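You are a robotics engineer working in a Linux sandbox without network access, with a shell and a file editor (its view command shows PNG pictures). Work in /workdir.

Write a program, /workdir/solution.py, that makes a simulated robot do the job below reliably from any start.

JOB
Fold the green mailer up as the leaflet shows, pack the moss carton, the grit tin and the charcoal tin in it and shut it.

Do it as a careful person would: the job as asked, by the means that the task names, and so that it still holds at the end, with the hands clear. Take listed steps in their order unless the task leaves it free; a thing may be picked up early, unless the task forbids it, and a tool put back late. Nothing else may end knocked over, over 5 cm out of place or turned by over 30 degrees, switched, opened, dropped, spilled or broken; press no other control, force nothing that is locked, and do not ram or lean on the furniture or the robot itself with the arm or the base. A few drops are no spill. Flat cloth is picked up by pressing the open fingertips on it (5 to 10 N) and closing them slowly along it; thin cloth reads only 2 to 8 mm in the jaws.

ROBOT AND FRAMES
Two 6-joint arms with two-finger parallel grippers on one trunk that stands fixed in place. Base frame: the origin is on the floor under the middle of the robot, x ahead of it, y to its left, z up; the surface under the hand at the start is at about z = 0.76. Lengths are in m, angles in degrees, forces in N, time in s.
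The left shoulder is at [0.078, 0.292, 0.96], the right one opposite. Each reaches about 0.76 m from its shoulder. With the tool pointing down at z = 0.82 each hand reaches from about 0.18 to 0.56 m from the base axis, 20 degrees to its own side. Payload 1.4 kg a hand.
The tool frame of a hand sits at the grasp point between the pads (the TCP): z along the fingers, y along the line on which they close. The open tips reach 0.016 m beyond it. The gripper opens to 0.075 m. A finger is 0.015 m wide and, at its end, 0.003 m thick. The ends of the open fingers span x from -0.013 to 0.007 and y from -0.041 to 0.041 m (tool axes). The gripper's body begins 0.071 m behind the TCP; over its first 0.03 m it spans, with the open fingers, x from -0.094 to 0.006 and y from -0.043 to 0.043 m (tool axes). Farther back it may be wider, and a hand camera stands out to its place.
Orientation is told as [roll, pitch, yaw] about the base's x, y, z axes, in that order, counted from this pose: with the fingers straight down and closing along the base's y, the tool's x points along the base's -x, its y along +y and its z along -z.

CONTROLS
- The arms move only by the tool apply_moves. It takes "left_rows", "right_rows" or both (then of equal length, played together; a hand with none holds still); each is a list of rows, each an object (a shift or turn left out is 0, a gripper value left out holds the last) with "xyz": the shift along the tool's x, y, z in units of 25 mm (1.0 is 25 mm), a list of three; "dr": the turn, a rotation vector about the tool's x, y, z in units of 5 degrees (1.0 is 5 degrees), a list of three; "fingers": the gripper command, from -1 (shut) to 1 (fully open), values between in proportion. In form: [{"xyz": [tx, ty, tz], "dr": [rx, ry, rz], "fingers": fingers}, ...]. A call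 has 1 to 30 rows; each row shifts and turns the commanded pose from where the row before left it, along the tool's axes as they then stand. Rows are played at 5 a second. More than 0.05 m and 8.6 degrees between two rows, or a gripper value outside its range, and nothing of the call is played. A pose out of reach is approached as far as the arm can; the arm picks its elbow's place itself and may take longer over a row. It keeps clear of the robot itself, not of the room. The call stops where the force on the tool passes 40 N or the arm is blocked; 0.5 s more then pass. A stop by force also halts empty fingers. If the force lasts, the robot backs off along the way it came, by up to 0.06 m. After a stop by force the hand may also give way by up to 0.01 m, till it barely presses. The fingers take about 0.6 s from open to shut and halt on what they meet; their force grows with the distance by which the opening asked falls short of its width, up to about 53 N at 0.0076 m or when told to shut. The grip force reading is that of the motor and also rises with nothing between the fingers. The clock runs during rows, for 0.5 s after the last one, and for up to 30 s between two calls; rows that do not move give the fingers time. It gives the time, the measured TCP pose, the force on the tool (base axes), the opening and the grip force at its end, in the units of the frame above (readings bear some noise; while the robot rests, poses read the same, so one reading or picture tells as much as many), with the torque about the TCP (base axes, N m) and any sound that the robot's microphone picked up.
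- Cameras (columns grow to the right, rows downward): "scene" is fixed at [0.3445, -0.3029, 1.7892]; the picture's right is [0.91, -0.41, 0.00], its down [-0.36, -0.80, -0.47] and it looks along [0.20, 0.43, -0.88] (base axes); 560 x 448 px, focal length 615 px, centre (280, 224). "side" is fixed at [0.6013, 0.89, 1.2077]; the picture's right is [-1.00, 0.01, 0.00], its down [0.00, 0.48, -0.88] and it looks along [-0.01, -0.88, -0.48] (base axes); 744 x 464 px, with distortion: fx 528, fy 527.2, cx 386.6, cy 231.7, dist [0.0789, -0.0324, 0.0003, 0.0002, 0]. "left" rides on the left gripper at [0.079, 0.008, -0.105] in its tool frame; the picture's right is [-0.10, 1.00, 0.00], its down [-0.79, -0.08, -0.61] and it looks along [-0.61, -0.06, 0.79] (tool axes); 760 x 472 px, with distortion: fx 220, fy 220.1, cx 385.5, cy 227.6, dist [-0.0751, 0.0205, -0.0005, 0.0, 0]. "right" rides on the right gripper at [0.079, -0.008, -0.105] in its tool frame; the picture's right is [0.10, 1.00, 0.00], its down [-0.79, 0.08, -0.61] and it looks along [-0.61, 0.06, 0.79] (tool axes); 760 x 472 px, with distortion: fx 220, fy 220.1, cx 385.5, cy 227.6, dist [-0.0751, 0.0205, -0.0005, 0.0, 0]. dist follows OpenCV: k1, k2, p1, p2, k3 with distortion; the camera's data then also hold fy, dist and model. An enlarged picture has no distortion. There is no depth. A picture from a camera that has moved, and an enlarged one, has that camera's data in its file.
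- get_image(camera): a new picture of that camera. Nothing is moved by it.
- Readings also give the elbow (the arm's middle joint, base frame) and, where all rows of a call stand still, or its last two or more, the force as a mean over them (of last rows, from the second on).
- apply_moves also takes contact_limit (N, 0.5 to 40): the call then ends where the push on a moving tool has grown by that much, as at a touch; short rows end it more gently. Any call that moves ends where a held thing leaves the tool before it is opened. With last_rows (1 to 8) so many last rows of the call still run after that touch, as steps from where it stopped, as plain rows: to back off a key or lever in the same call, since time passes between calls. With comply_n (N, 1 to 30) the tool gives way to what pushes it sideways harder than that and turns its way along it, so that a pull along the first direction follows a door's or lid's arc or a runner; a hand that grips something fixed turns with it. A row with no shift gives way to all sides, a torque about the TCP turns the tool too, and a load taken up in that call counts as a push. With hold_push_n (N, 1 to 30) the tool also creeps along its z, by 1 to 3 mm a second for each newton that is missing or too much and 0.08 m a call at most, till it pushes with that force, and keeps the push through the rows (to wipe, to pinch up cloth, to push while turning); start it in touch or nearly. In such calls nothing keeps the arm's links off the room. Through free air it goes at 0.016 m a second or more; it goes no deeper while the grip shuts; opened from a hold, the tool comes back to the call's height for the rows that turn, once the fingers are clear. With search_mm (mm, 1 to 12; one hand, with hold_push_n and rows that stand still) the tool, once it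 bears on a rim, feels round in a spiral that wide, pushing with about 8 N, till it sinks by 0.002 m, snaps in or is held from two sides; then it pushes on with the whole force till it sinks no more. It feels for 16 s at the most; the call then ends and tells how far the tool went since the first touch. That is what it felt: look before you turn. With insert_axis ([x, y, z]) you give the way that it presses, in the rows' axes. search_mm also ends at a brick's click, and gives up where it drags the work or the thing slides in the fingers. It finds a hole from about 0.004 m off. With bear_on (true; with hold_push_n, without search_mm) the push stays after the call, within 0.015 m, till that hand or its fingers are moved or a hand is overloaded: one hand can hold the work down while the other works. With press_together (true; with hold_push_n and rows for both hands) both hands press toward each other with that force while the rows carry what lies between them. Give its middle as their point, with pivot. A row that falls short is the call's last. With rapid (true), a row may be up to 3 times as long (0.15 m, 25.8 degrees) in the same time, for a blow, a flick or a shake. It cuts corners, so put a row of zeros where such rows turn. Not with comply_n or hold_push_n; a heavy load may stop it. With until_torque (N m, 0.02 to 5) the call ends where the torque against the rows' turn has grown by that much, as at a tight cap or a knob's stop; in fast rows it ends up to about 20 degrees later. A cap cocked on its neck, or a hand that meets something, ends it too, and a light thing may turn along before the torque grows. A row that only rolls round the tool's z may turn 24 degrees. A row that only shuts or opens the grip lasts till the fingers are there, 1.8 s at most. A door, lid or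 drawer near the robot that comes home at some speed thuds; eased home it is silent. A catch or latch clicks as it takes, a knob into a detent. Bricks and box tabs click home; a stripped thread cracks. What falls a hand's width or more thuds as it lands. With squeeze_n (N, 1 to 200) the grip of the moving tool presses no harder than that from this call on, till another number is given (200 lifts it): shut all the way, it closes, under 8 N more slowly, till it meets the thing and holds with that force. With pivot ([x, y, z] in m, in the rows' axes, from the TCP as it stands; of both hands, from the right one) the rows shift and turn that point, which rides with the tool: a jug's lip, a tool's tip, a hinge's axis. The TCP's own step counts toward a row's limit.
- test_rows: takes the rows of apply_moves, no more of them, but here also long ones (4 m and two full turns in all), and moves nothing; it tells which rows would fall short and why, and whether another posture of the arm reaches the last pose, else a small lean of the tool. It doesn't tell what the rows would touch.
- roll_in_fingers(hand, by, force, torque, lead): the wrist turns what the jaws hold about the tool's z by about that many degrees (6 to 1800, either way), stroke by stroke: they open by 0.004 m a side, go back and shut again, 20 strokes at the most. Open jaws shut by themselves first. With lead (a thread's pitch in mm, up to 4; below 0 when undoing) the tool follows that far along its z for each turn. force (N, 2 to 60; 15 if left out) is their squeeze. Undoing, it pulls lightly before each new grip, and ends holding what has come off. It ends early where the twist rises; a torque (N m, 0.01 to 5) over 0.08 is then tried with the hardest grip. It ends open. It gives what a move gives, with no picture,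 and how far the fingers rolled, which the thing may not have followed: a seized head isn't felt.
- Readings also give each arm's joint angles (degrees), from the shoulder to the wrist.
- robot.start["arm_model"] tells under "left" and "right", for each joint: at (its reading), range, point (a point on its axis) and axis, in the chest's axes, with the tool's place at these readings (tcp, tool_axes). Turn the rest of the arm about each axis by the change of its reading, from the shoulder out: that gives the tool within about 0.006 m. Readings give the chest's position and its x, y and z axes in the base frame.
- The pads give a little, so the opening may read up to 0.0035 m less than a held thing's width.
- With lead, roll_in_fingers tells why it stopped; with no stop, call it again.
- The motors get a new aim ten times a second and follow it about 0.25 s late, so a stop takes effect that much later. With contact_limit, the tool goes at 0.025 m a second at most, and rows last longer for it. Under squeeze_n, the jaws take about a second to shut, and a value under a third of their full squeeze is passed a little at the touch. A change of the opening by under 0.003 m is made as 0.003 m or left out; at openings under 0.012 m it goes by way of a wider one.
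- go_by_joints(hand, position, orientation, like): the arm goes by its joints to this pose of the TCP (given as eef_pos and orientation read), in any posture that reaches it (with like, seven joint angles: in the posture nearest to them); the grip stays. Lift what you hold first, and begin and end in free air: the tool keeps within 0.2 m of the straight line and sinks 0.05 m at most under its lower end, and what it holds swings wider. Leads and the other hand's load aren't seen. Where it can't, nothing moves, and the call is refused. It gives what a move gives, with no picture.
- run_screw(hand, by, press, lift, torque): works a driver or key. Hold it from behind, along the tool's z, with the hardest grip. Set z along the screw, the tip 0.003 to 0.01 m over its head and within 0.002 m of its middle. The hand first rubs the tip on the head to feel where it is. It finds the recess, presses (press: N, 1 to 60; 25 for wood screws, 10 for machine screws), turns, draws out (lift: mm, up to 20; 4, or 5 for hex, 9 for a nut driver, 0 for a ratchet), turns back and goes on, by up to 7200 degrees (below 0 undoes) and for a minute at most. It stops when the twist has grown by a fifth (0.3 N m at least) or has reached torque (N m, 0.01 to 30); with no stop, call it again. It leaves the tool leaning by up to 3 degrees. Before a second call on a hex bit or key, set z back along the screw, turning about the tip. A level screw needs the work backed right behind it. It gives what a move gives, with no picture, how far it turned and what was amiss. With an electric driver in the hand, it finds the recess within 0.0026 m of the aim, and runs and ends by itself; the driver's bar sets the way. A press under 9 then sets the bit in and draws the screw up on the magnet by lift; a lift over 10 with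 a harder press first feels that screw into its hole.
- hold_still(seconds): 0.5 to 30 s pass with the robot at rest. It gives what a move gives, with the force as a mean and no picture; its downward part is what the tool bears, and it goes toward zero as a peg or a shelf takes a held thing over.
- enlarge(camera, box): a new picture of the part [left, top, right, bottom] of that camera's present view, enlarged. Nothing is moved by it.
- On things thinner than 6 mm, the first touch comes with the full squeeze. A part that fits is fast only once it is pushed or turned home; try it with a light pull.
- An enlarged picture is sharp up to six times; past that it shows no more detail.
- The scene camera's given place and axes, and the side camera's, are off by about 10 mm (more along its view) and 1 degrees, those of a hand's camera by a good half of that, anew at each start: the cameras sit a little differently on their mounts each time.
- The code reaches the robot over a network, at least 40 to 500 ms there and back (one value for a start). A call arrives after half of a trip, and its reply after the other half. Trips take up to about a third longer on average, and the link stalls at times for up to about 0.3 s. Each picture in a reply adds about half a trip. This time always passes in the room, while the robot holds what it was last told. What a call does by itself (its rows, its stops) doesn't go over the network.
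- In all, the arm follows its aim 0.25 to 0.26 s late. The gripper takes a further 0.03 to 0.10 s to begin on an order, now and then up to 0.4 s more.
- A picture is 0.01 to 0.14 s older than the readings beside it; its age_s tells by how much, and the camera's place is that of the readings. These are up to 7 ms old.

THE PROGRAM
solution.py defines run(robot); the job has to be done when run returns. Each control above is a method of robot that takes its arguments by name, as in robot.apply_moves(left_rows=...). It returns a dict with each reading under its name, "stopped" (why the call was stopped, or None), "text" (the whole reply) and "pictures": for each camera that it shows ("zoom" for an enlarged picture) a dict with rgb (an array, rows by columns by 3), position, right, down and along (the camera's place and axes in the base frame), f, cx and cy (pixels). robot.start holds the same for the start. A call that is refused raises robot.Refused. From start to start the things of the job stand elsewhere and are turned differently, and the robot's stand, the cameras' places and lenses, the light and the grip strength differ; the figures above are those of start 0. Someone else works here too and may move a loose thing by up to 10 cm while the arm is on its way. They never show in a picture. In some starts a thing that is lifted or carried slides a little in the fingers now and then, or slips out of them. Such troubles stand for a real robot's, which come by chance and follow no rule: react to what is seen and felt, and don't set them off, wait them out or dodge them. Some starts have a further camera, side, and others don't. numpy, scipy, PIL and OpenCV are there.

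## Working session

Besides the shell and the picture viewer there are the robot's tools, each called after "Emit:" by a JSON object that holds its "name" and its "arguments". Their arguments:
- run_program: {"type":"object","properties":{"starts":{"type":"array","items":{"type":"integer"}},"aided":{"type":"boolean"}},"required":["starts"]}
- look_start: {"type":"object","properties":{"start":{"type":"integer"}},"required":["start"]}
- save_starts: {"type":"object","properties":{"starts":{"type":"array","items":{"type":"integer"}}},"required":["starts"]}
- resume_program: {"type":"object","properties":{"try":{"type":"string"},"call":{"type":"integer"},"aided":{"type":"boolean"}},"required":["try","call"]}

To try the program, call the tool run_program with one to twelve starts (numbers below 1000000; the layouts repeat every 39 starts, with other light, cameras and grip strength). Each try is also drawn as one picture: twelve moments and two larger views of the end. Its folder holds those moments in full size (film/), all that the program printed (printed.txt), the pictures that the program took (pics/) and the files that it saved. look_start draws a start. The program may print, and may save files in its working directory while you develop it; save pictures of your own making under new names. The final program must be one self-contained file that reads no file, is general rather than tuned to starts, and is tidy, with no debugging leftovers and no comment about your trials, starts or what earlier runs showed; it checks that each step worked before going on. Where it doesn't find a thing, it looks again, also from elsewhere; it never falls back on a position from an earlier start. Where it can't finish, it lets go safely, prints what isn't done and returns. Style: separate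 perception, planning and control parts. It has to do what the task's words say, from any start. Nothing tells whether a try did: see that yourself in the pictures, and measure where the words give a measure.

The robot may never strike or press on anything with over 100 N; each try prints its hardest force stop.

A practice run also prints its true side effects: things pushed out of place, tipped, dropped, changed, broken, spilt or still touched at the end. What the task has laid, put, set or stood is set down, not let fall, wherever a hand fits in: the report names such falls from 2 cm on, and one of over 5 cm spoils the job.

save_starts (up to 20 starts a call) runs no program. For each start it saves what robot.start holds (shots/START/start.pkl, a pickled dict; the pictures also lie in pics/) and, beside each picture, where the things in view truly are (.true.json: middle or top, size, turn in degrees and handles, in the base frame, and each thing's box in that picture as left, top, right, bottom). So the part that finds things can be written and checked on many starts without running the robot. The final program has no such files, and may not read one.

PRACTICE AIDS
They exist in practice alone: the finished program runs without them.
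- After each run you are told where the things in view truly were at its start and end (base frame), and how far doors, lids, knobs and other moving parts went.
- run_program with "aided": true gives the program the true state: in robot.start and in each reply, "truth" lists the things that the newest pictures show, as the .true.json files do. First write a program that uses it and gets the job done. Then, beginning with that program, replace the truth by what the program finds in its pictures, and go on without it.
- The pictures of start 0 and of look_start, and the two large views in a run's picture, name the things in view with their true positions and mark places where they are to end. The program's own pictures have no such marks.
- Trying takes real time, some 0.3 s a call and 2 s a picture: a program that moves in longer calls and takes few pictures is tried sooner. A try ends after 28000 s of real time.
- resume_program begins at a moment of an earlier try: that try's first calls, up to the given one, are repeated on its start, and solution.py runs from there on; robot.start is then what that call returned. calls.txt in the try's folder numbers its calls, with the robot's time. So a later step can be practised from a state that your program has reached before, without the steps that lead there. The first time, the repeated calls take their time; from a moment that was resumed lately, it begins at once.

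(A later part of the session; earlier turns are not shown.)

```bash
cd /workdir; cat src/c_plan.py
```

```text
# ======================================================================================
# Planning
# ======================================================================================

class Block:
    """A box that the arms keep a distance from."""

    def __init__(self, low, high, distance, pose=np.eye(4)):
        self.low, self.high, self.distance, self.pose = np.array(low), np.array(high), distance, pose

    def gaps(self, points):
        local = (points - self.pose[:3, 3]) @ self.pose[:3, :3]
        beyond = np.maximum(self.low - local, local - self.high)
        return norm(np.maximum(beyond, 0)) + np.minimum(beyond.max(-1), 0) - self.distance


BEAM = Block([-0.2, -0.43, 0.83], [0.185, 0.43, 0.893], 0.008)


class Room:
    """The table's edges, the tray, and the blocks that stand for what is around them."""

    def __init__(self, front, left, tray=None):
        self.front, self.left, self.tray = front, left, tray
        self.table = Block([front - 0.02, -2, 0], [2, 2, TABLE], 0)
        self.around = [BEAM, Block([-1, left + 0.01, 0], [2, 2, 0.93], 0.008),
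                       Block([-1, -2, 0], [2, left - TABLE_WIDTH - 0.02, 0.9], 0.008),
                       Block([front + 0.5, -2, 0], [2, 2, 1.05], 0)]
        self.on_tray = [] if tray is None else [Block([*-TRAY, 0], [*TRAY, 0.028], 0.003, tray)]

    def spare(self, mailer):
        """The least room between the mailer and the tray, the leaflet or the table's left end."""
        outline = EDGES.placed(mailer, Z)[0]
        return min(self.on_tray[0].gaps(outline).min(), self.front + 0.525 - outline[:, 0].max(),
                   self.left + 0.01 - outline[:, 1].max())

    def prying_place(self, blank):
        """The nearest place for the blank at which the fingers get at its front edge."""
        def flaw(shift):
            moved = blank.moved(frame(place=shift) @ blank.pose)
            edge = min(moved.at(-120.7, v)[0] for v in (-40, 40))
            return (norm(shift) + 20 * (max(0.29 - edge, 0) + max(0.004 - self.spare(moved), 0)
                                        + max(self.front + 0.07 - moved.pose[0, 3], 0))
                    + 4 * max(moved.pose[0, 3] - 0.42, 0))

        return min((mm(x, y, 0) for x in range(-100, 170, 10) for y in (0, -30, 30, 60)), key=flaw)

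    def work_place(self, mailer, yaw):
        """The pose that is best for both hands: close to the tray, and well on the table."""
        x = np.clip(0.41, self.front + 0.075, self.front + 0.22)
        poses = [on_table(x, y, yaw) for y in np.arange(0.4, -0.01, -0.005)]
        clear = [self.on_tray[0].gaps(EDGES.placed(mailer.moved(pose), Z)[0]).min() > 0.022 for pose in poses]
        return poses[max(np.argmin(clear + [False]) - 1, 0)]


def lean(pitch, roll, spin):
    """A tool orientation that points forward by pitch and to the left by roll."""
    return turn(Y, -np.asarray(pitch)) @ turn(X, roll) @ turn(Z, spin) @ Arm.DOWN


def around(best, reach, step=10):
    """Values near a preferred one, each with its cost."""
    return [(best + k * step, (k * step / 30) ** 2) for k in range(-(reach // step), reach // step + 1)]


def either(*values):
    return [(value, 0) for value in values]


def postures(pose, pitches, rolls, spins):
    """Tool orientations in a frame and their costs, from choices of pitch, roll and spin."""
    choices = np.array(list(itertools.product(pitches, rolls, spins)))
    return pose[:3, :3] @ lean(*choices[..., 0].T), choices[..., 1].sum(1)


def any_posture():
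    """Tool orientations that lean any way, and their costs."""
    choices = [(tilt, heading, spin) for tilt in (0, 15, 30, 40, 50, 60)
               for heading in range(0, 360, {0: 360, 15: 45}.get(tilt, 20)) for spin in range(-150, 151, 30)]
    tilt, heading, spin = np.array(choices, float).T
    return turn(Z, heading) @ lean(tilt, 0, spin - heading), (tilt / 45) ** 2 + (spin / 150) ** 2


ANY_POSTURE = any_posture()


class Way:
    """A waypoint of the fingers, and the mailer as it stands when they are there.

    push is the force to exert; touch names the panels that the fingers may meet; facing is the
    direction in which the place lies from the shut tips; swing turns the tool with its work;
    point is the part of the tool that is meant.
    """

    def __init__(self, place, mailer, opening=0., push=np.zeros(3), touch=(), facing=np.zeros(3),
                 swing=np.eye(3), spin=0., point=TIP, speed=0.08, dwell=0.):
        self.place, self.mailer, self.opening, self.push = place, mailer, opening, push
        self.touch, self.facing, self.swing, self.point = touch, facing, swing, point
        self.spin, self.speed, self.dwell = spin, speed, dwell

    def but(self, **changes):
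        return Way(**vars(self) | changes)

    def poses(self, rotations):
        rotations = self.swing @ rotations @ turn(Z, -self.spin)
        bulk = abs(self.facing @ rotations) @ mm(6, 2.5, 0)
        return frame(rotations, self.place - bulk[..., None] * self.facing - rotations @ self.point)


class Stroke:
    """Waypoints of one hand with the tool orientation that was chosen for them."""

    def __init__(self, hand, ways, rotation, margin=0., cost=0.):
        self.hand, self.ways, self.rotation, self.margin = hand, ways, rotation, margin
        self.score = min(margin, 0.008) - 0.002 * cost
        self.poses = np.array([way.poses(rotation) for way in ways])

    def part(self, start, end=None):
        return Stroke(self.hand, self.ways[start:end], self.rotation)

    def shifted(self, shift):
        stroke = self.part(0)
        stroke.poses = frame(place=shift) @ self.poses
        return stroke


def sphere_gaps(centres, radii, others, other_radii):
    """The least gap from each of several sets of spheres to another set."""
    squares = (centres ** 2).sum(-1)[..., None] + (others ** 2).sum(-1) - 2 * centres @ others.T
    return (np.sqrt(np.maximum(squares, 0)) - radii[:, None] - other_radii).min((-1, -2))


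class Planner:
    """Chooses orientations and paths that are within reach and clear of everything."""

    APART = 0.028
    TOLERANCE = np.array([[0.003], [0.009]])

    def __init__(self, arms, room):
        self.arms, self.room = arms, room
        self.random = np.random.default_rng(0)
        depth = TIP[2] - gripper_balls(0)[:, 2]
        self.keep = np.full(len(arms['left'].balls(Arm.DRAWN_AT, 0)[1]), 0.015)
        self.keep[:GRIPPER] = np.minimum(0.08 * depth - 0.001, 0.008)

    def margins(self, hand, joints, opening, mailer, other, touch=(), keep=None):
        """How much more room than needed the arm has at several postures: from the rest, from the card."""
        centres, radii = self.arms[hand].balls(joints, opening)
        needed = radii + (self.keep if keep is None else keep)
        gaps = np.min([block.gaps(centres) for block in self.room.around], 0)
        near = np.min([block.gaps(centres) for block in [self.room.table] + self.room.on_tray], 0)
        first = FINGERS if 'table' in touch else 0
        gaps[:, first:] = np.minimum(gaps, near)[:, first:]
        card = np.full(len(joints), np.inf)
        for name, pose in mailer.frames.items():
            part = slice(FINGERS if name in touch else 0, -8)
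            local = (centres[:, part] - pose[:3, 3]) @ pose[:3, :3]
            gap = np.hypot(np.maximum(PANELS[name].outside(local), 0), local[..., 2]) - CARD / 2
            card = np.minimum(card, (gap - needed[part]).min(1))
        itself = (norm(centres[:, -12:] - centres[:, GRIPPER - 1, None]) - radii[-12:]).min(1) - 0.04
        least = np.minimum((gaps - needed).min(1), itself)
        if other is not None:
            least = np.minimum(least, sphere_gaps(centres, radii, *other) - self.APART)
        return np.array([least, card])

    def swept(self, stroke):
        """The spheres that an arm fills in the course of a stroke."""
        arm = self.arms[stroke.hand]
        parts = [arm.balls(arm.joints_at(pose), way.opening) for pose, way in zip(stroke.poses, stroke.ways)]
        return tuple(np.concatenate(part) for part in zip(*parts))

    def strokes(self, hand, ways, choices, other=None):
        """All orientations in which a hand can follow waypoints, the best one first."""
        arm, (rotations, costs) = self.arms[hand], choices
        margins = np.full((2, len(costs)), np.inf)
        for way in ways:
            aims = arm.motor_aim(way.poses(rotations), way.push, way.point)
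            free = arm.leeway(arm.joints_at(way.poses(rotations)))
            margins[0] = np.minimum(margins[0], np.minimum(arm.leeway(aims), free) / 1000 - 0.005)
        for way in [ways[-1], *ways[:-1]]:
            alive = (margins > -self.TOLERANCE).all(0)
            if alive.any():
                joints = arm.joints_at(way.poses(rotations[alive]))
                margins[:, alive] = np.minimum(margins[:, alive], self.margins(
                    hand, joints, way.opening, way.mailer, other, way.touch))
        alive, margins = (margins > -self.TOLERANCE).all(0), margins.min(0)
        best = np.argsort(0.002 * costs - np.minimum(margins, 0.008))
        best = best[alive[best]][:60]
        return [Stroke(hand, ways, rotations[i], margins[i], costs[i]) for i in best]

    def team(self, holds, *tasks):
        """The best stroke to hold with, and for each task the best stroke that is clear of it."""
        def thinned(strokes, count):
            return [(s, self.swept(Stroke(s.hand, s.ways[::-2], s.rotation) if len(s.ways) > 5 else s))
                    for s in strokes[:count // 2] + strokes[count // 2::max(1, 2 * len(strokes) // count)]]

        tasks = [thinned(strokes, 24) for strokes in tasks]
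        best, best_score = None, -np.inf
        for hold, held in thinned(holds, 60):
            if hold.score + sum(task[0][0].score for task in tasks) <= best_score:
                break
            team, score = [hold], hold.score
            for task in tasks:
                pick, pick_score = None, -np.inf
                for work, balls in task:
                    if work.score > pick_score:
                        spare = sphere_gaps(*balls, *held) - self.APART
                        if spare > 0 and work.score + min(spare - 0.015, 0) / 2 > pick_score:
                            pick, pick_score = work, work.score + min(spare - 0.015, 0) / 2
                team, score = team + [pick], score + pick_score
            if score > best_score:
                best, best_score = team, score
        if best is None:
            raise Trouble('the hands would be in the way of each other')
        return best

    def path(self, hand, start, goal, opening, mailer, other):
        """Closely spaced joint angles that lead from one posture to another, or None."""
        arm = self.arms[hand]
        ends = np.array([start, goal])
        poses = arm.base @ arm.forward(ends)
        keep = np.maximum(self.keep + 0.008, 0.014)
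        allowed = np.minimum(self.margins(hand, ends, opening, mailer, other, keep=keep), 0)[:, None] - 0.002

        def clear(joints):
            tips = carry(arm.base @ arm.forward(joints), TIP)
            bound = (allowed + 0.15 * norm(tips[:, None] - carry(poses, TIP))).min(2)
            return (self.margins(hand, joints, opening, mailer, other, keep=keep) >= np.minimum(bound, 0)).all(0)

        def travel(joints, others):
            return norm(arm.balls(joints, 0)[0][..., ::9, :] - arm.balls(others, 0)[0][..., ::9, :]).max(-1)

        def leg(a, b, spacing):
            return np.linspace(a, b, int(travel(a, b) / spacing) + 2)

        if clear(leg(start, goal, 0.008)).all():
            return leg(start, goal, 0.02)
        for count, scatter in ((40, 1), (120, 1.5), (240, 2.5)):
            nodes = self.stopovers(arm, ends, poses, count, scatter)
            nodes = np.vstack([ends, nodes[clear(nodes)]])
            marks = arm.balls(nodes, 0)[0][:, ::9]
            lengths = norm(marks[:, None] - marks).max(-1) + 0.03
            checked = set()
            for _ in range(6 * count):
                before = dijkstra(lengths, indices=1, return_predecessors=True)[1]
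                if before[0] < 0:
                    break
                route = [0]
                while route[-1] != 1:
                    route.append(before[route[-1]])
                for i, j in zip(route, route[1:]):
                    if (i, j) not in checked and not clear(leg(nodes[i], nodes[j], 0.008)).all():
                        lengths[i, j] = lengths[j, i] = np.inf
                        break
                    checked.add((i, j))
                else:
                    return np.vstack([leg(nodes[i], nodes[j], 0.02) for i, j in zip(route, route[1:])])
        return None

    def survey_poses(self, hand, blank, seat, other, count=6):
        """Poses like those of the work, as unlike as can be, from which a hand sees the blank."""
        arm, draw = self.arms[hand], lambda low, high: self.random.uniform(low, high, 600)
        rotations = lean(draw(-15, 40), -arm.side * draw(-10, 55), draw(-100, 100))
        tips = np.c_[draw(0.32, 0.55), blank.pose[1, 3] + draw(-0.14, 0.14), TABLE + draw(0.07, 0.15)]
        poses = frame(rotations, tips - rotations @ TIP)
        poses = poses[arm.leeway(arm.solve(poses)) > 10]
        poses = poses[self.margins(hand, arm.solve(poses), WIDE, blank, other).min(0) > 0.03]
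        rays = unit(carry(inverse(poses @ seat)[:, None], carry(blank.pose, EDGES.points[EDGES.cut][::6])))
        seen = ((abs(rays[..., 0]) < 1.5 * rays[..., 2]) & (abs(rays[..., 1]) < 0.95 * rays[..., 2])).mean(1)
        poses = poses[np.argsort(-seen)[:max(count, len(poses) // 2)]]
        joints = arm.solve(poses) * [1.5, 1, 1, 1, 1, 0.5]
        chosen = [0]
        while len(chosen) < count:
            chosen.append(norm(joints[:, None] - joints[chosen]).min(1).argmax())
        return poses[sorted(chosen, key=lambda i: joints[i, 5])]

    def stopovers(self, arm, ends, poses, count, scatter):
        """Postures to pass through: drawn back from either end, or raised between them."""
        drawn = [frame(place=distance * way) @ pose for pose in poses
                 for way in (Z, -pose[:3, 2], unit(Z - pose[:3, 2]), unit(Z - X), unit(Z + arm.side * Y))
                 for distance in (0.03, 0.06, 0.1, 0.16, 0.22)]
        shares = np.clip(self.random.uniform(-0.3, 1.3, (count, 1)), 0, 1)
        joints = ends[0] + shares * (ends[1] - ends[0])
        joints[:, 3:] += self.random.normal(0, 10 * scatter, (count, 3))
        shifts = self.random.normal([-0.02, 0.03 * arm.side, 0.08], 0.04 * scatter, (count, 3))
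        nodes = arm.joints_at(np.vstack([drawn, frame(place=shifts) @ arm.base @ arm.forward(joints)]))
        return nodes[arm.leeway(nodes) > 3]


CREASE = 0.9  # N m that one metre of fresh crease takes before it gives
HOLD = 0.032
GENTLE = 0.022  # m/s at which a tip may meet the table


def springs_to(peak):
    """The angle at which a crease comes to rest after it was bent to another."""
    return 0.62 * peak - 9


def resistance(name, radius, start, angle):
    """The force, at a distance from a crease that rests at one angle, that holds it at another."""
    share = np.clip((angle - start) / max(20, 1.5 * start), 0, 1 - max(angle, 0) / 400)
    return share * CREASE * np.ptp(PANELS[name].outline @ PANELS[name].axis) / radius


def press_ways(mailer, spot, force, later=(), opening=0.):
    """Come down on a flat panel and press on it, clear of the mailer's later states too."""
    place, down, touch = mailer.at(*spot, 3), -Z * (opening == 0), ['floor', 'left outer', 'right outer', 'table']
    landed = Way(place, mailer, opening, -2 * Z, touch, down, speed=GENTLE)
    return [Way(place + 0.025 * Z, mailer, opening), landed.but(place=place + 0.005 * Z, push=0 * Z, speed=0.06), landed,
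            *(landed.but(mailer=state, push=-force * Z, speed=0.06) for state in (mailer, *later))]


def drag_ways(mailer, shift):
    """Press on the flat blank and slide it along, against its friction on the table."""
    ways = press_ways(mailer, (0, 0), 10)
    start, moved = ways[-1], mailer.moved(frame(place=shift) @ mailer.pose)
    pulls = [(0, mailer, 5), (1, moved, 5), (1, moved, 0)]
    return [*ways, *(Way(start.place + share * shift, state, 0, start.push + pull * unit(shift), start.touch, -Z)
                     for share, state, pull in pulls), Way(start.place + shift + 0.02 * Z, moved)]


def front_grip_ways(mailer, v, angles=()):
    """Come down over the front wall, grip it and turn it to the given angles."""
    def way(angle, slant=0., height=36, opening=0.):
        turned = mailer.folded({'front': angle})
        return Way(turned.at(-56.5 - height, v, 0, 'front'), turned, opening, touch=['front'],
                   swing=turn(mailer.along(Y), angle + slant - 90))

    start = mailer.angles['front']
    slant = np.clip(80 - start, -15, 8)
    over = way(start, slant, 64, HOLD)
    return [over.but(place=over.place + 0.015 * Z, touch=()), way(start, slant, 36, HOLD), way(start + slant),
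            *map(way, angles)]


def side_grip_ways(mailer, hand, u):
    """Come down over a finished side wall and grip it."""
    touch = [f'{hand} {part}' for part in ('outer', 'top', 'inner', 'front ear', 'back ear')]
    return [Way(mailer.at(u, SIDE[hand] * 89.9, z), mailer, opening, touch=touch * (z < 70))
            for z, opening in ((82, 0.04), (32, 0.04), (32, 0))]


def carried(way, move):
    """The waypoint of a gripping hand after it has moved the mailer."""
    return Way(carry(move, way.place), way.mailer.moved(move @ way.mailer.pose), touch=way.touch,
               swing=move[:3, :3] @ way.swing)


def fold_ways(mailer, name, spot, goal, touch=(), sag=0., dwell=0.5):
    """Push a panel round its crease with the shut tips, hold it there, and let it spring back.

    Where the fingers' flanks may touch the panels, the tips pass lower by up to sag.
    """
    panel, start = PANELS[name], mailer.angles[name]
    radius = norm(np.cross(mm(*spot, 0) - panel.point, panel.axis))
    rest = max(start, springs_to(goal))

    def way(angle, standoff=0., loaded_from=start):
        state = mailer.folded({name: angle})
        facing = state.frames[name][:3, 2]
        place = state.at(*spot, panel=name) - facing * (CARD / 2 + standoff) - sag * cosd(min(angle, 90)) * Z
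        flank = [name] if standoff == 0 and goal - angle > 45 else []
        return Way(place, state, push=resistance(name, radius, loaded_from, angle) * facing,
                   touch=[*touch, *flank], facing=facing)

    angles = np.linspace(start, goal, int((goal - start) / 20) + 2)
    return [way(start, 0.02 + sag), *map(way, angles[:-1]), way(goal).but(dwell=dwell),
            way((goal + rest) / 2, 0, rest), way(rest, 0, rest), way(rest, 0.014 + sag, rest)]


def lever_ways(mailer, v, finger):
    """Stand one finger on the floor, pinch the front wall's edge with the other, and tip the hand."""
    far = TIP - finger * 0.035 * Y

    def way(angle, height=0, force=0, reach=0, opening=WIDE, speed=0.05):
        swing = turn(mailer.along(Y), angle)
        return Way(mailer.at(-51.5, v, 3 + height) - swing @ mailer.along(mm(reach, 0, 0)),
                   mailer.folded({'front': angle}), opening, -force * Z, ['floor', 'front', 'table'],
                   swing=swing, point=far + finger * mm(0, reach, 0), speed=speed)

    return [way(0, 25), way(0, 5), way(0, 0, 2, 36, speed=GENTLE), way(0, 0, 26, 14),
            *(way(a, 0, 24, -min(a, 14), 0, 0.03) for a in (4, 10, 16, 22, 27)),
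            way(27, 0, 20), way(27), way(27, 30).but(mailer=mailer.folded({'front': 8}))]


def wedge_ways(mailer, v, finger, goal, dwell):
    """Raise the front wall from under its edge on the slanted inner face of an open finger."""
    opening, start = 0.055, max(mailer.angles['front'], 0)
    depth = 9 if start < 3 else np.clip(64 * sind(start) - 2, 5, 12)

    def way(angle, force=0., back=0., lower=depth, speed=0.05):
        out, up = mailer.along([-cosd(angle), 0, sind(angle)]), mailer.along([sind(angle), 0, cosd(angle)])
        on_edge = 0.0642 * out + mailer.along(mm(0.3 * lower, 0, -lower))
        on_face = 0.053 * out - CARD / 2 * up + mailer.along(mm(0, 0, 1.5))
        place = mailer.at(-56.5, v, 0) + on_edge + np.clip((angle - 50) / 30, 0, 1) * (on_face - on_edge)
        grip = 2.8 / np.tan(np.radians(min(22 + angle, 90))) * (back == 0)
        return Way(place - mailer.along(mm(back, 0, 0)), mailer.folded({'front': angle}), opening,
                   force * up - grip * out, ['front', 'left front ear', 'right front ear', 'table'],
                   point=TIP + finger * opening / 2 * Y, speed=speed)

    rest = springs_to(goal)
    angles = [start, start + 4, *np.linspace(start + 12, goal, 8)]
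    ways = [way(a, resistance('front', 0.055, start, a)) for a in angles]
    return [way(start, 0, 12, depth - 22), way(start, 0, 12, speed=GENTLE), *ways[:-1],
            ways[-1].but(dwell=dwell), way((goal + rest) / 2, 0.7), way(rest, 0, 16)]


def heave_ways(mailer, lifted, hand, u):
    """Slip the shut tips under the lifted side of the mailer, and swing its outer wall up on them."""
    side = SIDE[hand]
    touch = [f'{hand} {part}' for part in ('outer', 'top', 'inner', 'front ear', 'back ear')]

    def way(v, z, angle, force):
        state = mailer.folded({touch[0]: angle})
        return Way(mailer.at(u, side * v, z), state, push=force * state.frames[touch[0]][:3, 2], touch=touch)

    return [way(245, 15, 0, 0).but(mailer=lifted), way(200, 9, 0, 0).but(mailer=lifted),
            way(186, 18, 30, 1), way(168, 34, 40, 1.3), way(146, 50, 50, 1.6), way(122, 56, 66, 2),
            way(106, 56, 82, 2), way(95, 56, 92, 2).but(dwell=2), way(115, 56, 72, 0.7), way(145, 52, 50, 0),
            way(175, 55, 48, 0)]


def lid_way(mailer, angle, start=0., out=0):
    """The open left hand astride the lid's far corner, its lower finger bearing the back wall."""
    opening, force = 0.05, resistance('back', 0.184, start, angle)
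    state = mailer.folded({'back': angle, 'lid': 12 * force})
    place = state.at(240, 50 + out, -1.5 - 20 * max(cosd(angle), 0), 'tuck')
    place[2] = max(place[2], TABLE + 0.009)
    return Way(place, state, opening, force * state.frames['lid'][:3, 2], ['lid', 'tuck'],
               spin=-min(angle, 95) * 0.9, point=TIP + opening / 2 * Y)


def overbend_ways(mailer, peak):
    """Bring the lid forward from behind, slide down it to the back wall, and press that far over."""
    start, rest = mailer.angles['back'], springs_to(peak)

    def way(radius, angle, loaded_from=start, standoff=0., speed=0.08):
        force = resistance('back', radius / 1000, loaded_from, angle) * (1.3 if angle < 140 else 2.2)
        state = mailer.folded({'back': angle, 'lid': min(0.08 * force * max(radius - 65, 0), 152 - angle)})
        panel = 'lid' if radius > 65 else 'back'
        facing = state.frames[panel][:3, 2]
        place = state.at(56.5 + radius, 62, -1.5 - standoff - 18 * max(cosd(angle), 0), panel)
        if standoff:
            return Way(place, state, facing=facing)
        state = state.folded({'back': angle + 12 * (radius < 65 and angle < 120)})
        return Way(place, state, 0, force * facing, ['back', 'lid', 'tuck', 'left wing'], facing, speed=speed)

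    rising = [way(182, angle) for angle in np.linspace(start, max(start + 10, 100), 4)]
    return [way(182, start, standoff=22), *rising, way(165, 118), way(135, 130), way(100, 138),
            way(70, 145), way(54, 152, speed=0.04), way(54, peak, speed=0.03).but(dwell=4),
            way(54, 135, rest), way(54, 110, rest), way(54, rest, rest), way(54, rest, rest, 30)]


def roll_over_ways(mailer, hand, u):
    """Turn an inner wall over with one finger while the other keeps the outer wall up, then pinch."""
    side = SIDE[hand]
    outer, top, inner = touch = [f'{hand} {part}' for part in ('outer', 'top', 'inner')]
    radius = 44

    def way(upright, turned, standoff=0.):
        state = mailer.folded({outer: upright, top: turned / 2, inner: turned / 2})
        facing = state.frames[inner][:3, 2]
        place = state.at(u, side * (165.2 + radius), -1.5 - standoff, inner)
        if upright + turned < 90:
            place = state.at(u, side * 227.6, 0, inner) + mailer.along(mm(0, side * (3 + standoff), -18))
        across = side * carry(inverse(mailer.pose), place)[1]
        opening = np.clip(0.0975 - across, 0.008, WIDE) if turned > 80 else 0.056
        return Way(place, state, opening, resistance(inner, radius / 1000, 0, turned / 2) * facing * (standoff == 0),
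                   touch, point=TIP - side * opening / 2 * Y, speed=0.06)

    start, bent = mailer.angles[outer], mailer.angles[top] + mailer.angles[inner]
    return [way(start, bent, 16), *(way(a, bent) for a in np.linspace(start, 90, 4)),
            *(way(90, a) for a in (25, 50, 75, 100, 120, 140, 160))]
```

```bash
cd /workdir; cat src/d_ctl.py; cat src/e_job.py
```

```text
# ======================================================================================
# Control
# ======================================================================================

class Bump(Trouble):
    """A move was stopped before its end."""


class Hands:
    """Moves the two hands through true poses with given pushes, and takes the pictures."""

    def __init__(self, robot):
        self.robot, self.reading = robot, robot.start
        self.arms = {hand: Arm(hand) for hand in SIDE}
        self.aim = {hand: self.read_pose(hand) for hand in SIDE}
        self.opening = {hand: self.reading[f'{hand}_opening'] for hand in SIDE}
        self.push = {hand: np.zeros(3) for hand in SIDE}
        self.cameras = {}

    def read_pose(self, hand):
        roll, pitch, yaw = self.reading[f'{hand}_orientation']
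        return frame(turn(Z, yaw) @ turn(Y, pitch) @ turn(X, roll) @ Arm.DOWN,
                     self.reading[f'{hand}_eef_pos'])

    def joints(self, hand):
        return self.arms[hand].true_joints(self.read_pose(hand), -self.push[hand])

    def pose(self, hand):
        return self.arms[hand].true_pose(self.read_pose(hand), -self.push[hand])

    def tip(self, hand, point=TIP):
        return carry(self.pose(hand), point)

    def force(self, hand, point=TIP):
        arm = self.arms[hand]
        return arm.exerted(arm.solve(self.aim[hand]), arm.solve(self.read_pose(hand)), point)

    def width(self, hand):
        return self.reading[f'{hand}_opening']

    def balls(self, hand):
        return self.arms[hand].balls(self.joints(hand), self.width(hand))

    def view(self, camera, box=None):
        """A new picture, with the camera's pose as far as it has been measured."""
        if box is None:
            picture = self.robot.get_image(camera=camera)['pictures'][camera]
        else:
            picture = self.robot.enlarge(camera=camera, box=box)['pictures']['zoom']
        view = View(picture)
        if camera in self.cameras:
            view.pose = self.cameras[camera]
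        elif camera in SIDE and self.arms[camera].mount is not None:
            view.pose = self.pose(camera) @ self.arms[camera].mount
        view.blockers = tuple(np.concatenate(part) for part in zip(*map(self.balls, SIDE)))
        return view

    def play(self, steps, rest=2, **options):
        """Play each hand's list of (motors' aim, opening), one row for each, and let them rest."""
        rows = {}
        for hand, aims in steps.items():
            rows[hand] = []
            for aim, opening in aims:
                pose = self.arms[hand].forward(aim)
                step = difference(self.aim[hand], pose)
                rows[hand].append({'xyz': (step[:3] / 0.025).tolist(), 'dr': (step[3:] / 5).tolist(),
                                   'fingers': float(np.clip(2 * opening / WIDE - 1, -1, 1))})
                self.aim[hand], self.opening[hand] = pose, opening
        count = max(map(len, rows.values())) + rest
        for first in range(0, count, 30):
            self.reading = self.robot.apply_moves(**options, **{
                f'{hand}_rows': (part + [{}] * count)[first:min(first + 30, count)]
                for hand, part in rows.items()})
            if self.reading['stopped'] or 'approached as far as' in self.reading['text']:
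                for hand in rows:
                    self.aim[hand], self.push[hand] = self.read_pose(hand), np.zeros(3)
                raise Bump(self.reading['stopped'] or 'a pose was out of reach')

    def rows_between(self, hand, start, end):
        step = difference(*self.arms[hand].forward(np.array([start, end])))
        return max(norm(step[:3]) / 0.036, norm(step[3:]) / 7.5)

    def travel(self, hand, path, opening, rest=1):
        """Follow closely spaced joint angles through free air."""
        arm = self.arms[hand]
        aims = np.vstack([arm.solve(self.aim[hand]), arm.motor_aim(arm.base @ arm.forward(path[1:]))])
        times = np.cumsum([0] + [self.rows_between(hand, a, b) + 1e-6 for a, b in zip(aims, aims[1:])])
        count = int(times[-1] + 3)
        speeds = np.minimum(1, 0.35 * np.minimum(np.arange(count) + 1, count - np.arange(count)))
        ticks = np.cumsum(speeds) / speeds.sum() * times[-1]
        self.push[hand] = np.zeros(3)
        self.play({hand: [(np.array([np.interp(t, times, column) for column in aims.T]), opening)
                          for t in ticks]}, rest)

    def follow(self, *strokes, rest=2, **options):
        """Run strokes of one hand or of both, waypoint by waypoint and in step."""
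        steps = {stroke.hand: [] for stroke in strokes}
        last = {hand: (self.arms[hand].solve(self.aim[hand]), self.opening[hand]) for hand in steps}
        for index in range(len(strokes[0].ways)):
            goals, count = {}, 1
            for stroke in strokes:
                hand, way, arm = stroke.hand, stroke.ways[index], self.arms[stroke.hand]
                aim = arm.motor_aim(stroke.poses[index], way.push, way.point)
                if np.isnan(aim).any():
                    raise Trouble('a pose is out of reach')
                goals[hand], self.push[hand] = (aim, way.opening), way.push
                travel = norm(carry(arm.forward(aim) - arm.forward(last[hand][0]), TIP))
                count = max(count, self.rows_between(hand, last[hand][0], aim), 5 * travel / way.speed - 0.2)
            for hand, goal in goals.items():
                steps[hand] += zip(*(np.linspace(a, b, int(np.ceil(count)) + 1)[1:]
                                     for a, b in zip(last[hand], goal)))
            last = goals
        self.play(steps, rest, **options)

    def run(self, stroke):
        """Follow a stroke; where it dwells, make up for what the tip falls short, and wait."""
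        done = 0
        for index, way in enumerate(stroke.ways):
            if way.dwell:
                self.follow(stroke.part(done, index + 1))
                shift = np.zeros(3)
                for _ in range(3):
                    short = carry(stroke.poses[index], way.point) - self.tip(stroke.hand, way.point)
                    if norm(short) < 0.003 or norm(shift) > 0.018:
                        break
                    shift += unit(short) * min(norm(short), 0.012)
                    self.follow(stroke.part(index, index + 1).shifted(shift))
                self.reading = self.robot.hold_still(seconds=way.dwell)
                done = index + 1
        if done < len(stroke.ways):
            self.follow(stroke.part(done))

    def grip(self, hand, opening, rest=4, **options):
        self.play({hand: [(self.arms[hand].solve(self.aim[hand]), opening)]}, rest, **options)


# ======================================================================================
# The job
# ======================================================================================

PARK = {'left': frame(Arm.DOWN, [0.30, 0.37, 1.02]), 'right': frame(Arm.DOWN, [0.30, -0.35, 1.02])}
FAR_AWAY = Mailer(on_table(5, 0, 0))


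class Job:
    def __init__(self, robot):
        self.hands = Hands(robot)
        self.arms = self.hands.arms
        start = {name: View(picture) for name, picture in robot.start['pictures'].items()}
        self.seats = {hand: inverse(self.hands.read_pose(hand)) @ start[hand].pose for hand in SIDE}
        self.planner = Planner(self.arms, Room(*find_table(start['scene'])))
        self.mailer = FAR_AWAY
        self.held = None

    def go(self, hand, pose, opening=None, rest=1):
        """Take a hand to a pose through free air."""
        opening = self.hands.opening[hand] if opening is None else opening
        start, goal = self.hands.joints(hand), self.arms[hand].joints_at(pose)
        other = self.hands.balls(OTHER[hand])
        for width in (opening, self.hands.opening[hand]):
            path = self.planner.path(hand, start, goal, width, self.mailer, other)
            if path is not None:
                return self.hands.travel(hand, path, width, rest)
        raise Trouble(f'the {hand} hand finds no free way')

    def park(self, hand):
        self.go(hand, PARK[hand])

    def approach(self, stroke):
        self.go(stroke.hand, stroke.poses[0], stroke.ways[0].opening)

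    def run_stroke(self, stroke):
        self.approach(stroke)
        self.hands.run(stroke)
        self.mailer = stroke.ways[-1].mailer

    def options(self, hand, variants, choices, other=None):
        strokes = [stroke for rank, ways in enumerate(variants)
                   for stroke in self.planner.strokes(hand, ways, (choices[0], choices[1] + 0.5 * rank), other)]
        if not strokes:
            raise Trouble(f'the {hand} hand cannot get at the mailer')
        return sorted(strokes, key=lambda stroke: -stroke.score)

    def choose(self, hand, variants, choices):
        """The best stroke that is clear of the other arm where it stands."""
        return self.options(hand, variants, choices, self.hands.balls(OTHER[hand]))[0]

    def survey(self):
        """Find the blank, and measure the arms and cameras against it."""
        for hand in SIDE:
            self.park(hand)
        blank, _ = find_blank([self.hands.view('scene')])
        sightings, mounts = [], {}
        for hand in SIDE:
            views = []
            for pose in self.planner.survey_poses(hand, blank, self.seats[hand], self.hands.balls(OTHER[hand])):
                self.go(hand, pose, WIDE, rest=2)
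                views.append(self.hands.view(hand))
                camera, information, fit = camera_from_blank(views[-1], blank, [0.02] * 3 + [3] * 3)
                if fit > 0.5:
                    sightings.append((hand, self.hands.read_pose(hand), camera, information))
            mounts[hand] = mount_from_fingers(views[:3], self.seats[hand])
            self.park(hand)
        self.mailer, self.misfit = calibrate(self.arms, sightings, mounts, self.seats, blank)
        scene = self.hands.view('scene')
        self.hands.cameras['scene'] = camera_from_blank(scene, self.mailer, [0.015] * 3 + [1.5] * 3, (14, 8, 5, 3, 2))[0]

    def lay_out(self):
        """Slide the blank to where a finger gets at its front edge."""
        shift = self.planner.room.prying_place(self.mailer)
        goal = self.mailer.pose[:3, 3] + shift
        for _ in range(4):
            if norm(shift) < 0.009:
                return
            self.run_stroke(self.choose('left', [drag_ways(self.mailer, shift)], ANY_POSTURE))
            self.look()
            shift = goal - self.mailer.pose[:3, 3]

    def floor_holds(self, hand, later, spots=((20, 20), (20, 45), (-10, 20), (20, 65), (-10, 65), (-25, 65)), force=14):
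        return self.options(hand, [press_ways(self.mailer, (u, SIDE[hand] * v), force, later) for u, v in spots], ANY_POSTURE)

    def hold_floor(self, stroke):
        self.approach(stroke)
        self.hands.follow(stroke.part(1, 4))
        self.held, self.hold_way = stroke, stroke.ways[3]

    def let_go(self):
        stroke, self.held = self.held, None
        way = self.hold_way
        loose = Way(way.place, way.mailer, stroke.ways[0].opening, facing=way.facing, swing=way.swing)
        clear = Way(way.place + way.swing @ stroke.ways[0].swing.T @ (stroke.ways[0].place - stroke.ways[1].place), way.mailer, loose.opening, swing=way.swing)
        self.hands.follow(Stroke(stroke.hand, [loose], stroke.rotation), rest=3)
        self.hands.follow(Stroke(stroke.hand, [clear], stroke.rotation), rest=0)

    def edge_options(self, hand, build, pitches, other=None):
        strokes = [stroke for spin, v in itertools.product((-90, 90), SIDE[hand] * np.array([28, 50]))
                   for stroke in self.planner.strokes(hand, build(v, np.sign(spin)), postures(
                       self.mailer.pose, pitches, around(0, 20, 5), either(spin)), other)]
        if not strokes:
            raise Trouble('no finger gets at the front edge')
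        return sorted(strokes, key=lambda stroke: -stroke.score)

    def lever(self, hand):
        """Bend the flat front wall up so far that a finger gets under it."""
        stroke = self.edge_options(hand, functools.partial(lever_ways, self.mailer), either(2.5),
                                   self.hands.balls(OTHER[hand]))[0]
        self.approach(stroke)
        self.hands.follow(stroke.part(0, 4))
        self.hands.grip(hand, 0, 6, squeeze_n=12)
        self.hands.follow(stroke.part(4, 9), rest=4)
        self.hands.follow(stroke.part(9), squeeze_n=200)
        self.mailer = stroke.ways[-1].mailer
        self.look()

    def raise_front(self):
        hand = 'left' if yaw_of(self.mailer.pose) < 25 else 'right'
        overhang = self.mailer.at(-120.7, SIDE[hand] * 40)[0] < self.planner.room.front - 0.018
        for _ in range(3):
            if not overhang and self.mailer.angles['front'] < 6:
                self.lever(hand)
        works = self.edge_options(hand, lambda v, finger: wedge_ways(self.mailer, v, finger, 132, 1), around(22, 3, 3))
        hold, work = self.planner.team(self.floor_holds(
            OTHER[hand], [self.mailer.folded({'front': 135})], [(u, v) for u in (12, 24) for v in (0, 20, 45)], 22), works)
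        self.park(hand)
        self.hold_floor(hold)
        self.run_stroke(work)
        self.look()
        self.park(hand)
        self.let_go()

    def carry_to(self, hand, pose):
        """Take the mailer by its front wall and slide it to a pose."""
        start = self.mailer.pose
        moves = [blend(start, pose, share) @ inverse(start) for share in np.linspace(0.25, 1, 4)]
        self.hold_wall(self.wall_grips(hand, moves=moves)[0], len(moves))
        self.look()

    def set_out(self):
        self.park('left')
        self.carry_to('right', self.planner.room.work_place(self.mailer, 12))
        self.let_go()

    def wall_grips(self, hand, angles=(), moves=(), spots=(30, 55), slant=25):
        side = SIDE[hand]
        variants = []
        for v in spots:
            ways = front_grip_ways(self.mailer, side * v, angles)
            variants.append(ways + [carried(ways[-1], move) for move in moves])
        return self.options(hand, variants, postures(self.mailer.pose, either(0), around(-side * slant, 30, 5), either(-90, 90)))

    def hold_wall(self, stroke, turns=0):
        self.approach(stroke)
        self.hands.follow(stroke.part(0, 2))
        self.hands.grip(stroke.hand, 0)
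        self.hands.follow(stroke.part(2, 3 + turns))
        self.held, self.hold_way = stroke, stroke.ways[2 + turns]
        self.mailer = self.hold_way.mailer

    def rolled(self, side, angle, pivot):
        """The motion that raises one side of the mailer."""
        return hinge(self.mailer.at(0, -side * pivot), self.mailer.along(X), side * angle)

    def tilt(self, move):
        self.hands.follow(Stroke(self.held.hand, [carried(self.hold_way, move).but(speed=0.04)], self.held.rotation))

    def bear_down(self, force=12):
        self.hands.follow(Stroke(self.held.hand, [self.hold_way.but(push=-force * Z, speed=0.04)], self.held.rotation))

    def side_holds(self, hand, later=()):
        side = SIDE[hand]
        return self.options(hand, [press_ways(self.mailer, (u, side * v), 16, later) for u in (-15, 5) for v in (150, 180)],
                            postures(self.mailer.pose, around(10, 30, 15), around(-side * 30, 20), around(0, 90, 30)))

    def raise_back(self):
        flat, roll = self.mailer, self.rolled(1, 11, 130)
        lifted = flat.moved(roll @ flat.pose)
        ways = [lid_way(flat, 0, out=out).but(mailer=lifted) for out in (42, 0)]
        ways += [lid_way(flat, angle) for angle in (10, 24, 38, 52, 66, 82)]
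        ways += [lid_way(flat, 46, 46, out) for out in (0, 45)]
        works = self.options('left', [ways], postures(flat.pose, around(15, 30), around(-54, 12, 4), around(0, 30)))
        hold, work = self.planner.team(self.floor_holds('right', [flat.folded({'back': 84})]), works)
        grip = self.planner.team(self.wall_grips('right', moves=[roll]), [work.part(0, 2)])[0]
        self.hold_wall(grip)
        self.approach(work)
        self.tilt(roll)
        self.hands.follow(work.part(0, 2))
        self.tilt(np.eye(4))
        self.let_go()
        self.mailer = flat
        self.hold_floor(hold)
        self.hands.run(work.part(2))
        self.mailer = work.ways[-1].mailer
        self.let_go()
        self.look()

    def overbend(self):
        later = [self.mailer.folded({'back': a}) for a in (100, 130, 155)] + [self.mailer.folded({'front': a}) for a in (110, 140, 165)]
        self.hold_floor(self.side_holds('right', later)[0])
        flat_hand = postures(self.mailer.pose, around(-5, 15, 5), around(-42, 15, 5), around(0, 30, 10))
        work = self.choose('left', [overbend_ways(self.mailer, 165)], flat_hand)
        self.approach(work)
        self.hands.run(work.part(0, 8)); peek(self, 'b138', 'left')
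        self.hands.run(work.part(8, 11)); peek(self, 'bpeak', 'left')
        self.hands.run(work.part(11))
        self.mailer = work.ways[-1].mailer
        self.look()
        work = self.choose('left', [fold_ways(self.mailer, 'front', (-110, v), 165, sag=0.012, dwell=2) for v in (25, -25)], ANY_POSTURE)
        self.approach(work)
        self.hands.run(work.part(0, -3)); peek(self, 'fpeak', 'left')
        self.hands.run(work.part(-3))
        self.mailer = work.ways[-1].mailer
        self.look()
        self.park('left')
        self.let_go()

    def turn_ears(self, hand):
        side = SIDE[hand]
        for name, u in ((f'{hand} front ear', -82), (f'{hand} back ear', 80)):
            ways = fold_ways(self.mailer, name, (u, side * 128), 142)
            if u > 0:
                ways[2:-3] = [way.but(mailer=way.mailer.folded({'back': 92}), touch=[name]) for way in ways[2:-3]]
            self.run_stroke(self.choose(hand, [ways], postures(self.mailer.pose, around(15, 18, 6), around(-side * 32, 18, 6), around(side * 65, 48, 12))))
            self.look()
        self.park(hand)

    def left_ears(self):
        self.look()
        self.hold_floor(self.floor_holds('right', [], ((-5, 50), (10, 50)), 18)[0])
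        self.turn_ears('left')
        self.let_go()
        self.park('right')

    def right_ears(self):
        self.look()
        self.hold_wall(self.wall_grips('left', (78,), [self.rolled(-1, 13, 110)], (45, 30), 32)[0], 1)
        self.bear_down()
        self.look()
        self.turn_ears('right')

    def turn_wall(self, angle):
        """Turn the front wall in the hand that grips it."""
        way = self.hold_way
        move = hinge(way.mailer.at(-56.5, 0, 1.5), way.mailer.along(Y), angle - way.mailer.angles['front'])
        self.hold_way = carried(way, move).but(mailer=way.mailer.folded({'front': angle}))
        self.mailer = self.mailer.folded({'front': angle})
        self.tilt(np.eye(4))

    def raise_side(self, hand):
        side = SIDE[hand]
        roll = self.rolled(side, 13, 110 if hand == 'right' else 95)
        lifted = self.mailer.moved(roll @ self.mailer.pose)
        work = self.choose(hand, [heave_ways(self.mailer, lifted, hand, u) for u in (0, -10, 10)],
                           postures(self.mailer.pose, around(10, 30), around(-side * 50, 10, 5), around(0, 30, 15)))
        self.approach(work)
        self.tilt(roll)
        self.hands.follow(work.part(0, 2))
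        self.tilt(np.eye(4))
        self.bear_down()
        for a, b in ((2, 4), (4, 5), (5, 8), (8, None)):
            self.hands.run(work.part(a, b))
            peek(self, 'heave%d' % a, hand)
        self.mailer = work.ways[-1].mailer

    def roll_over(self, hand):
        ears = {f'{hand} {part} ear': 90 for part in ('front', 'back')}
        work = self.choose(hand, [roll_over_ways(self.mailer.folded(ears), hand, u) for u in (-10, 0, 10)],
                           postures(self.mailer.pose, around(25, 20, 5), around(0, 10, 5), either(0)))
        self.approach(work)
        self.hands.follow(work.part(0, 4))
        for i in range(4, len(work.ways)):
            self.hands.follow(work.part(i, i + 1))
            peek(self, 'over%d' % i, hand, work.ways[i].point)
        self.look()
        self.hands.grip(hand, 0, 6)
        peek(self, 'pinch', hand)
        self.look()
        self.hands.grip(hand, 0.05)
        self.look()
        if self.mailer.angles[f'{hand} top'] + self.mailer.angles[f'{hand} inner'] < 158:
            raise Trouble('no click')
        self.mailer = self.mailer.folded({f'{hand} {part}': 90 for part in ('outer', 'top', 'inner', 'front ear', 'back ear')})
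        self.hands.follow(Stroke(hand, side_grip_ways(self.mailer, hand, -10)[:1], work.rotation))
        self.park(hand)

    def right_side(self):
        self.turn_wall(74)
        self.look()
        self.raise_side('right')
        self.turn_wall(88)
        self.bear_down()
        self.look()

    def right_over(self):
        self.roll_over('right')
        self.look()
        self.let_go()
        self.park('left')

    def left_side(self):
        self.look()
        moves = [self.rolled(1, 13, 95)]
        variants = [ways + [carried(ways[-1], move) for move in moves] for ways in (side_grip_ways(self.mailer, 'right', u) for u in (-10, -20))]
        self.hold_wall(self.options('right', variants, postures(self.mailer.pose, around(25, 20, 5), either(0), either(0)))[0])
        self.look()
        self.raise_side('left')
        self.look()

    def left_over(self):
        self.roll_over('left')
        self.look()
        self.let_go()
        self.park('right')
        self.look()

    STEPS = ['survey', 'lay_out', 'raise_front', 'set_out', 'raise_back', 'overbend', 'left_ears', 'right_ears', 'right_side', 'right_over', 'left_side', 'left_over']
```

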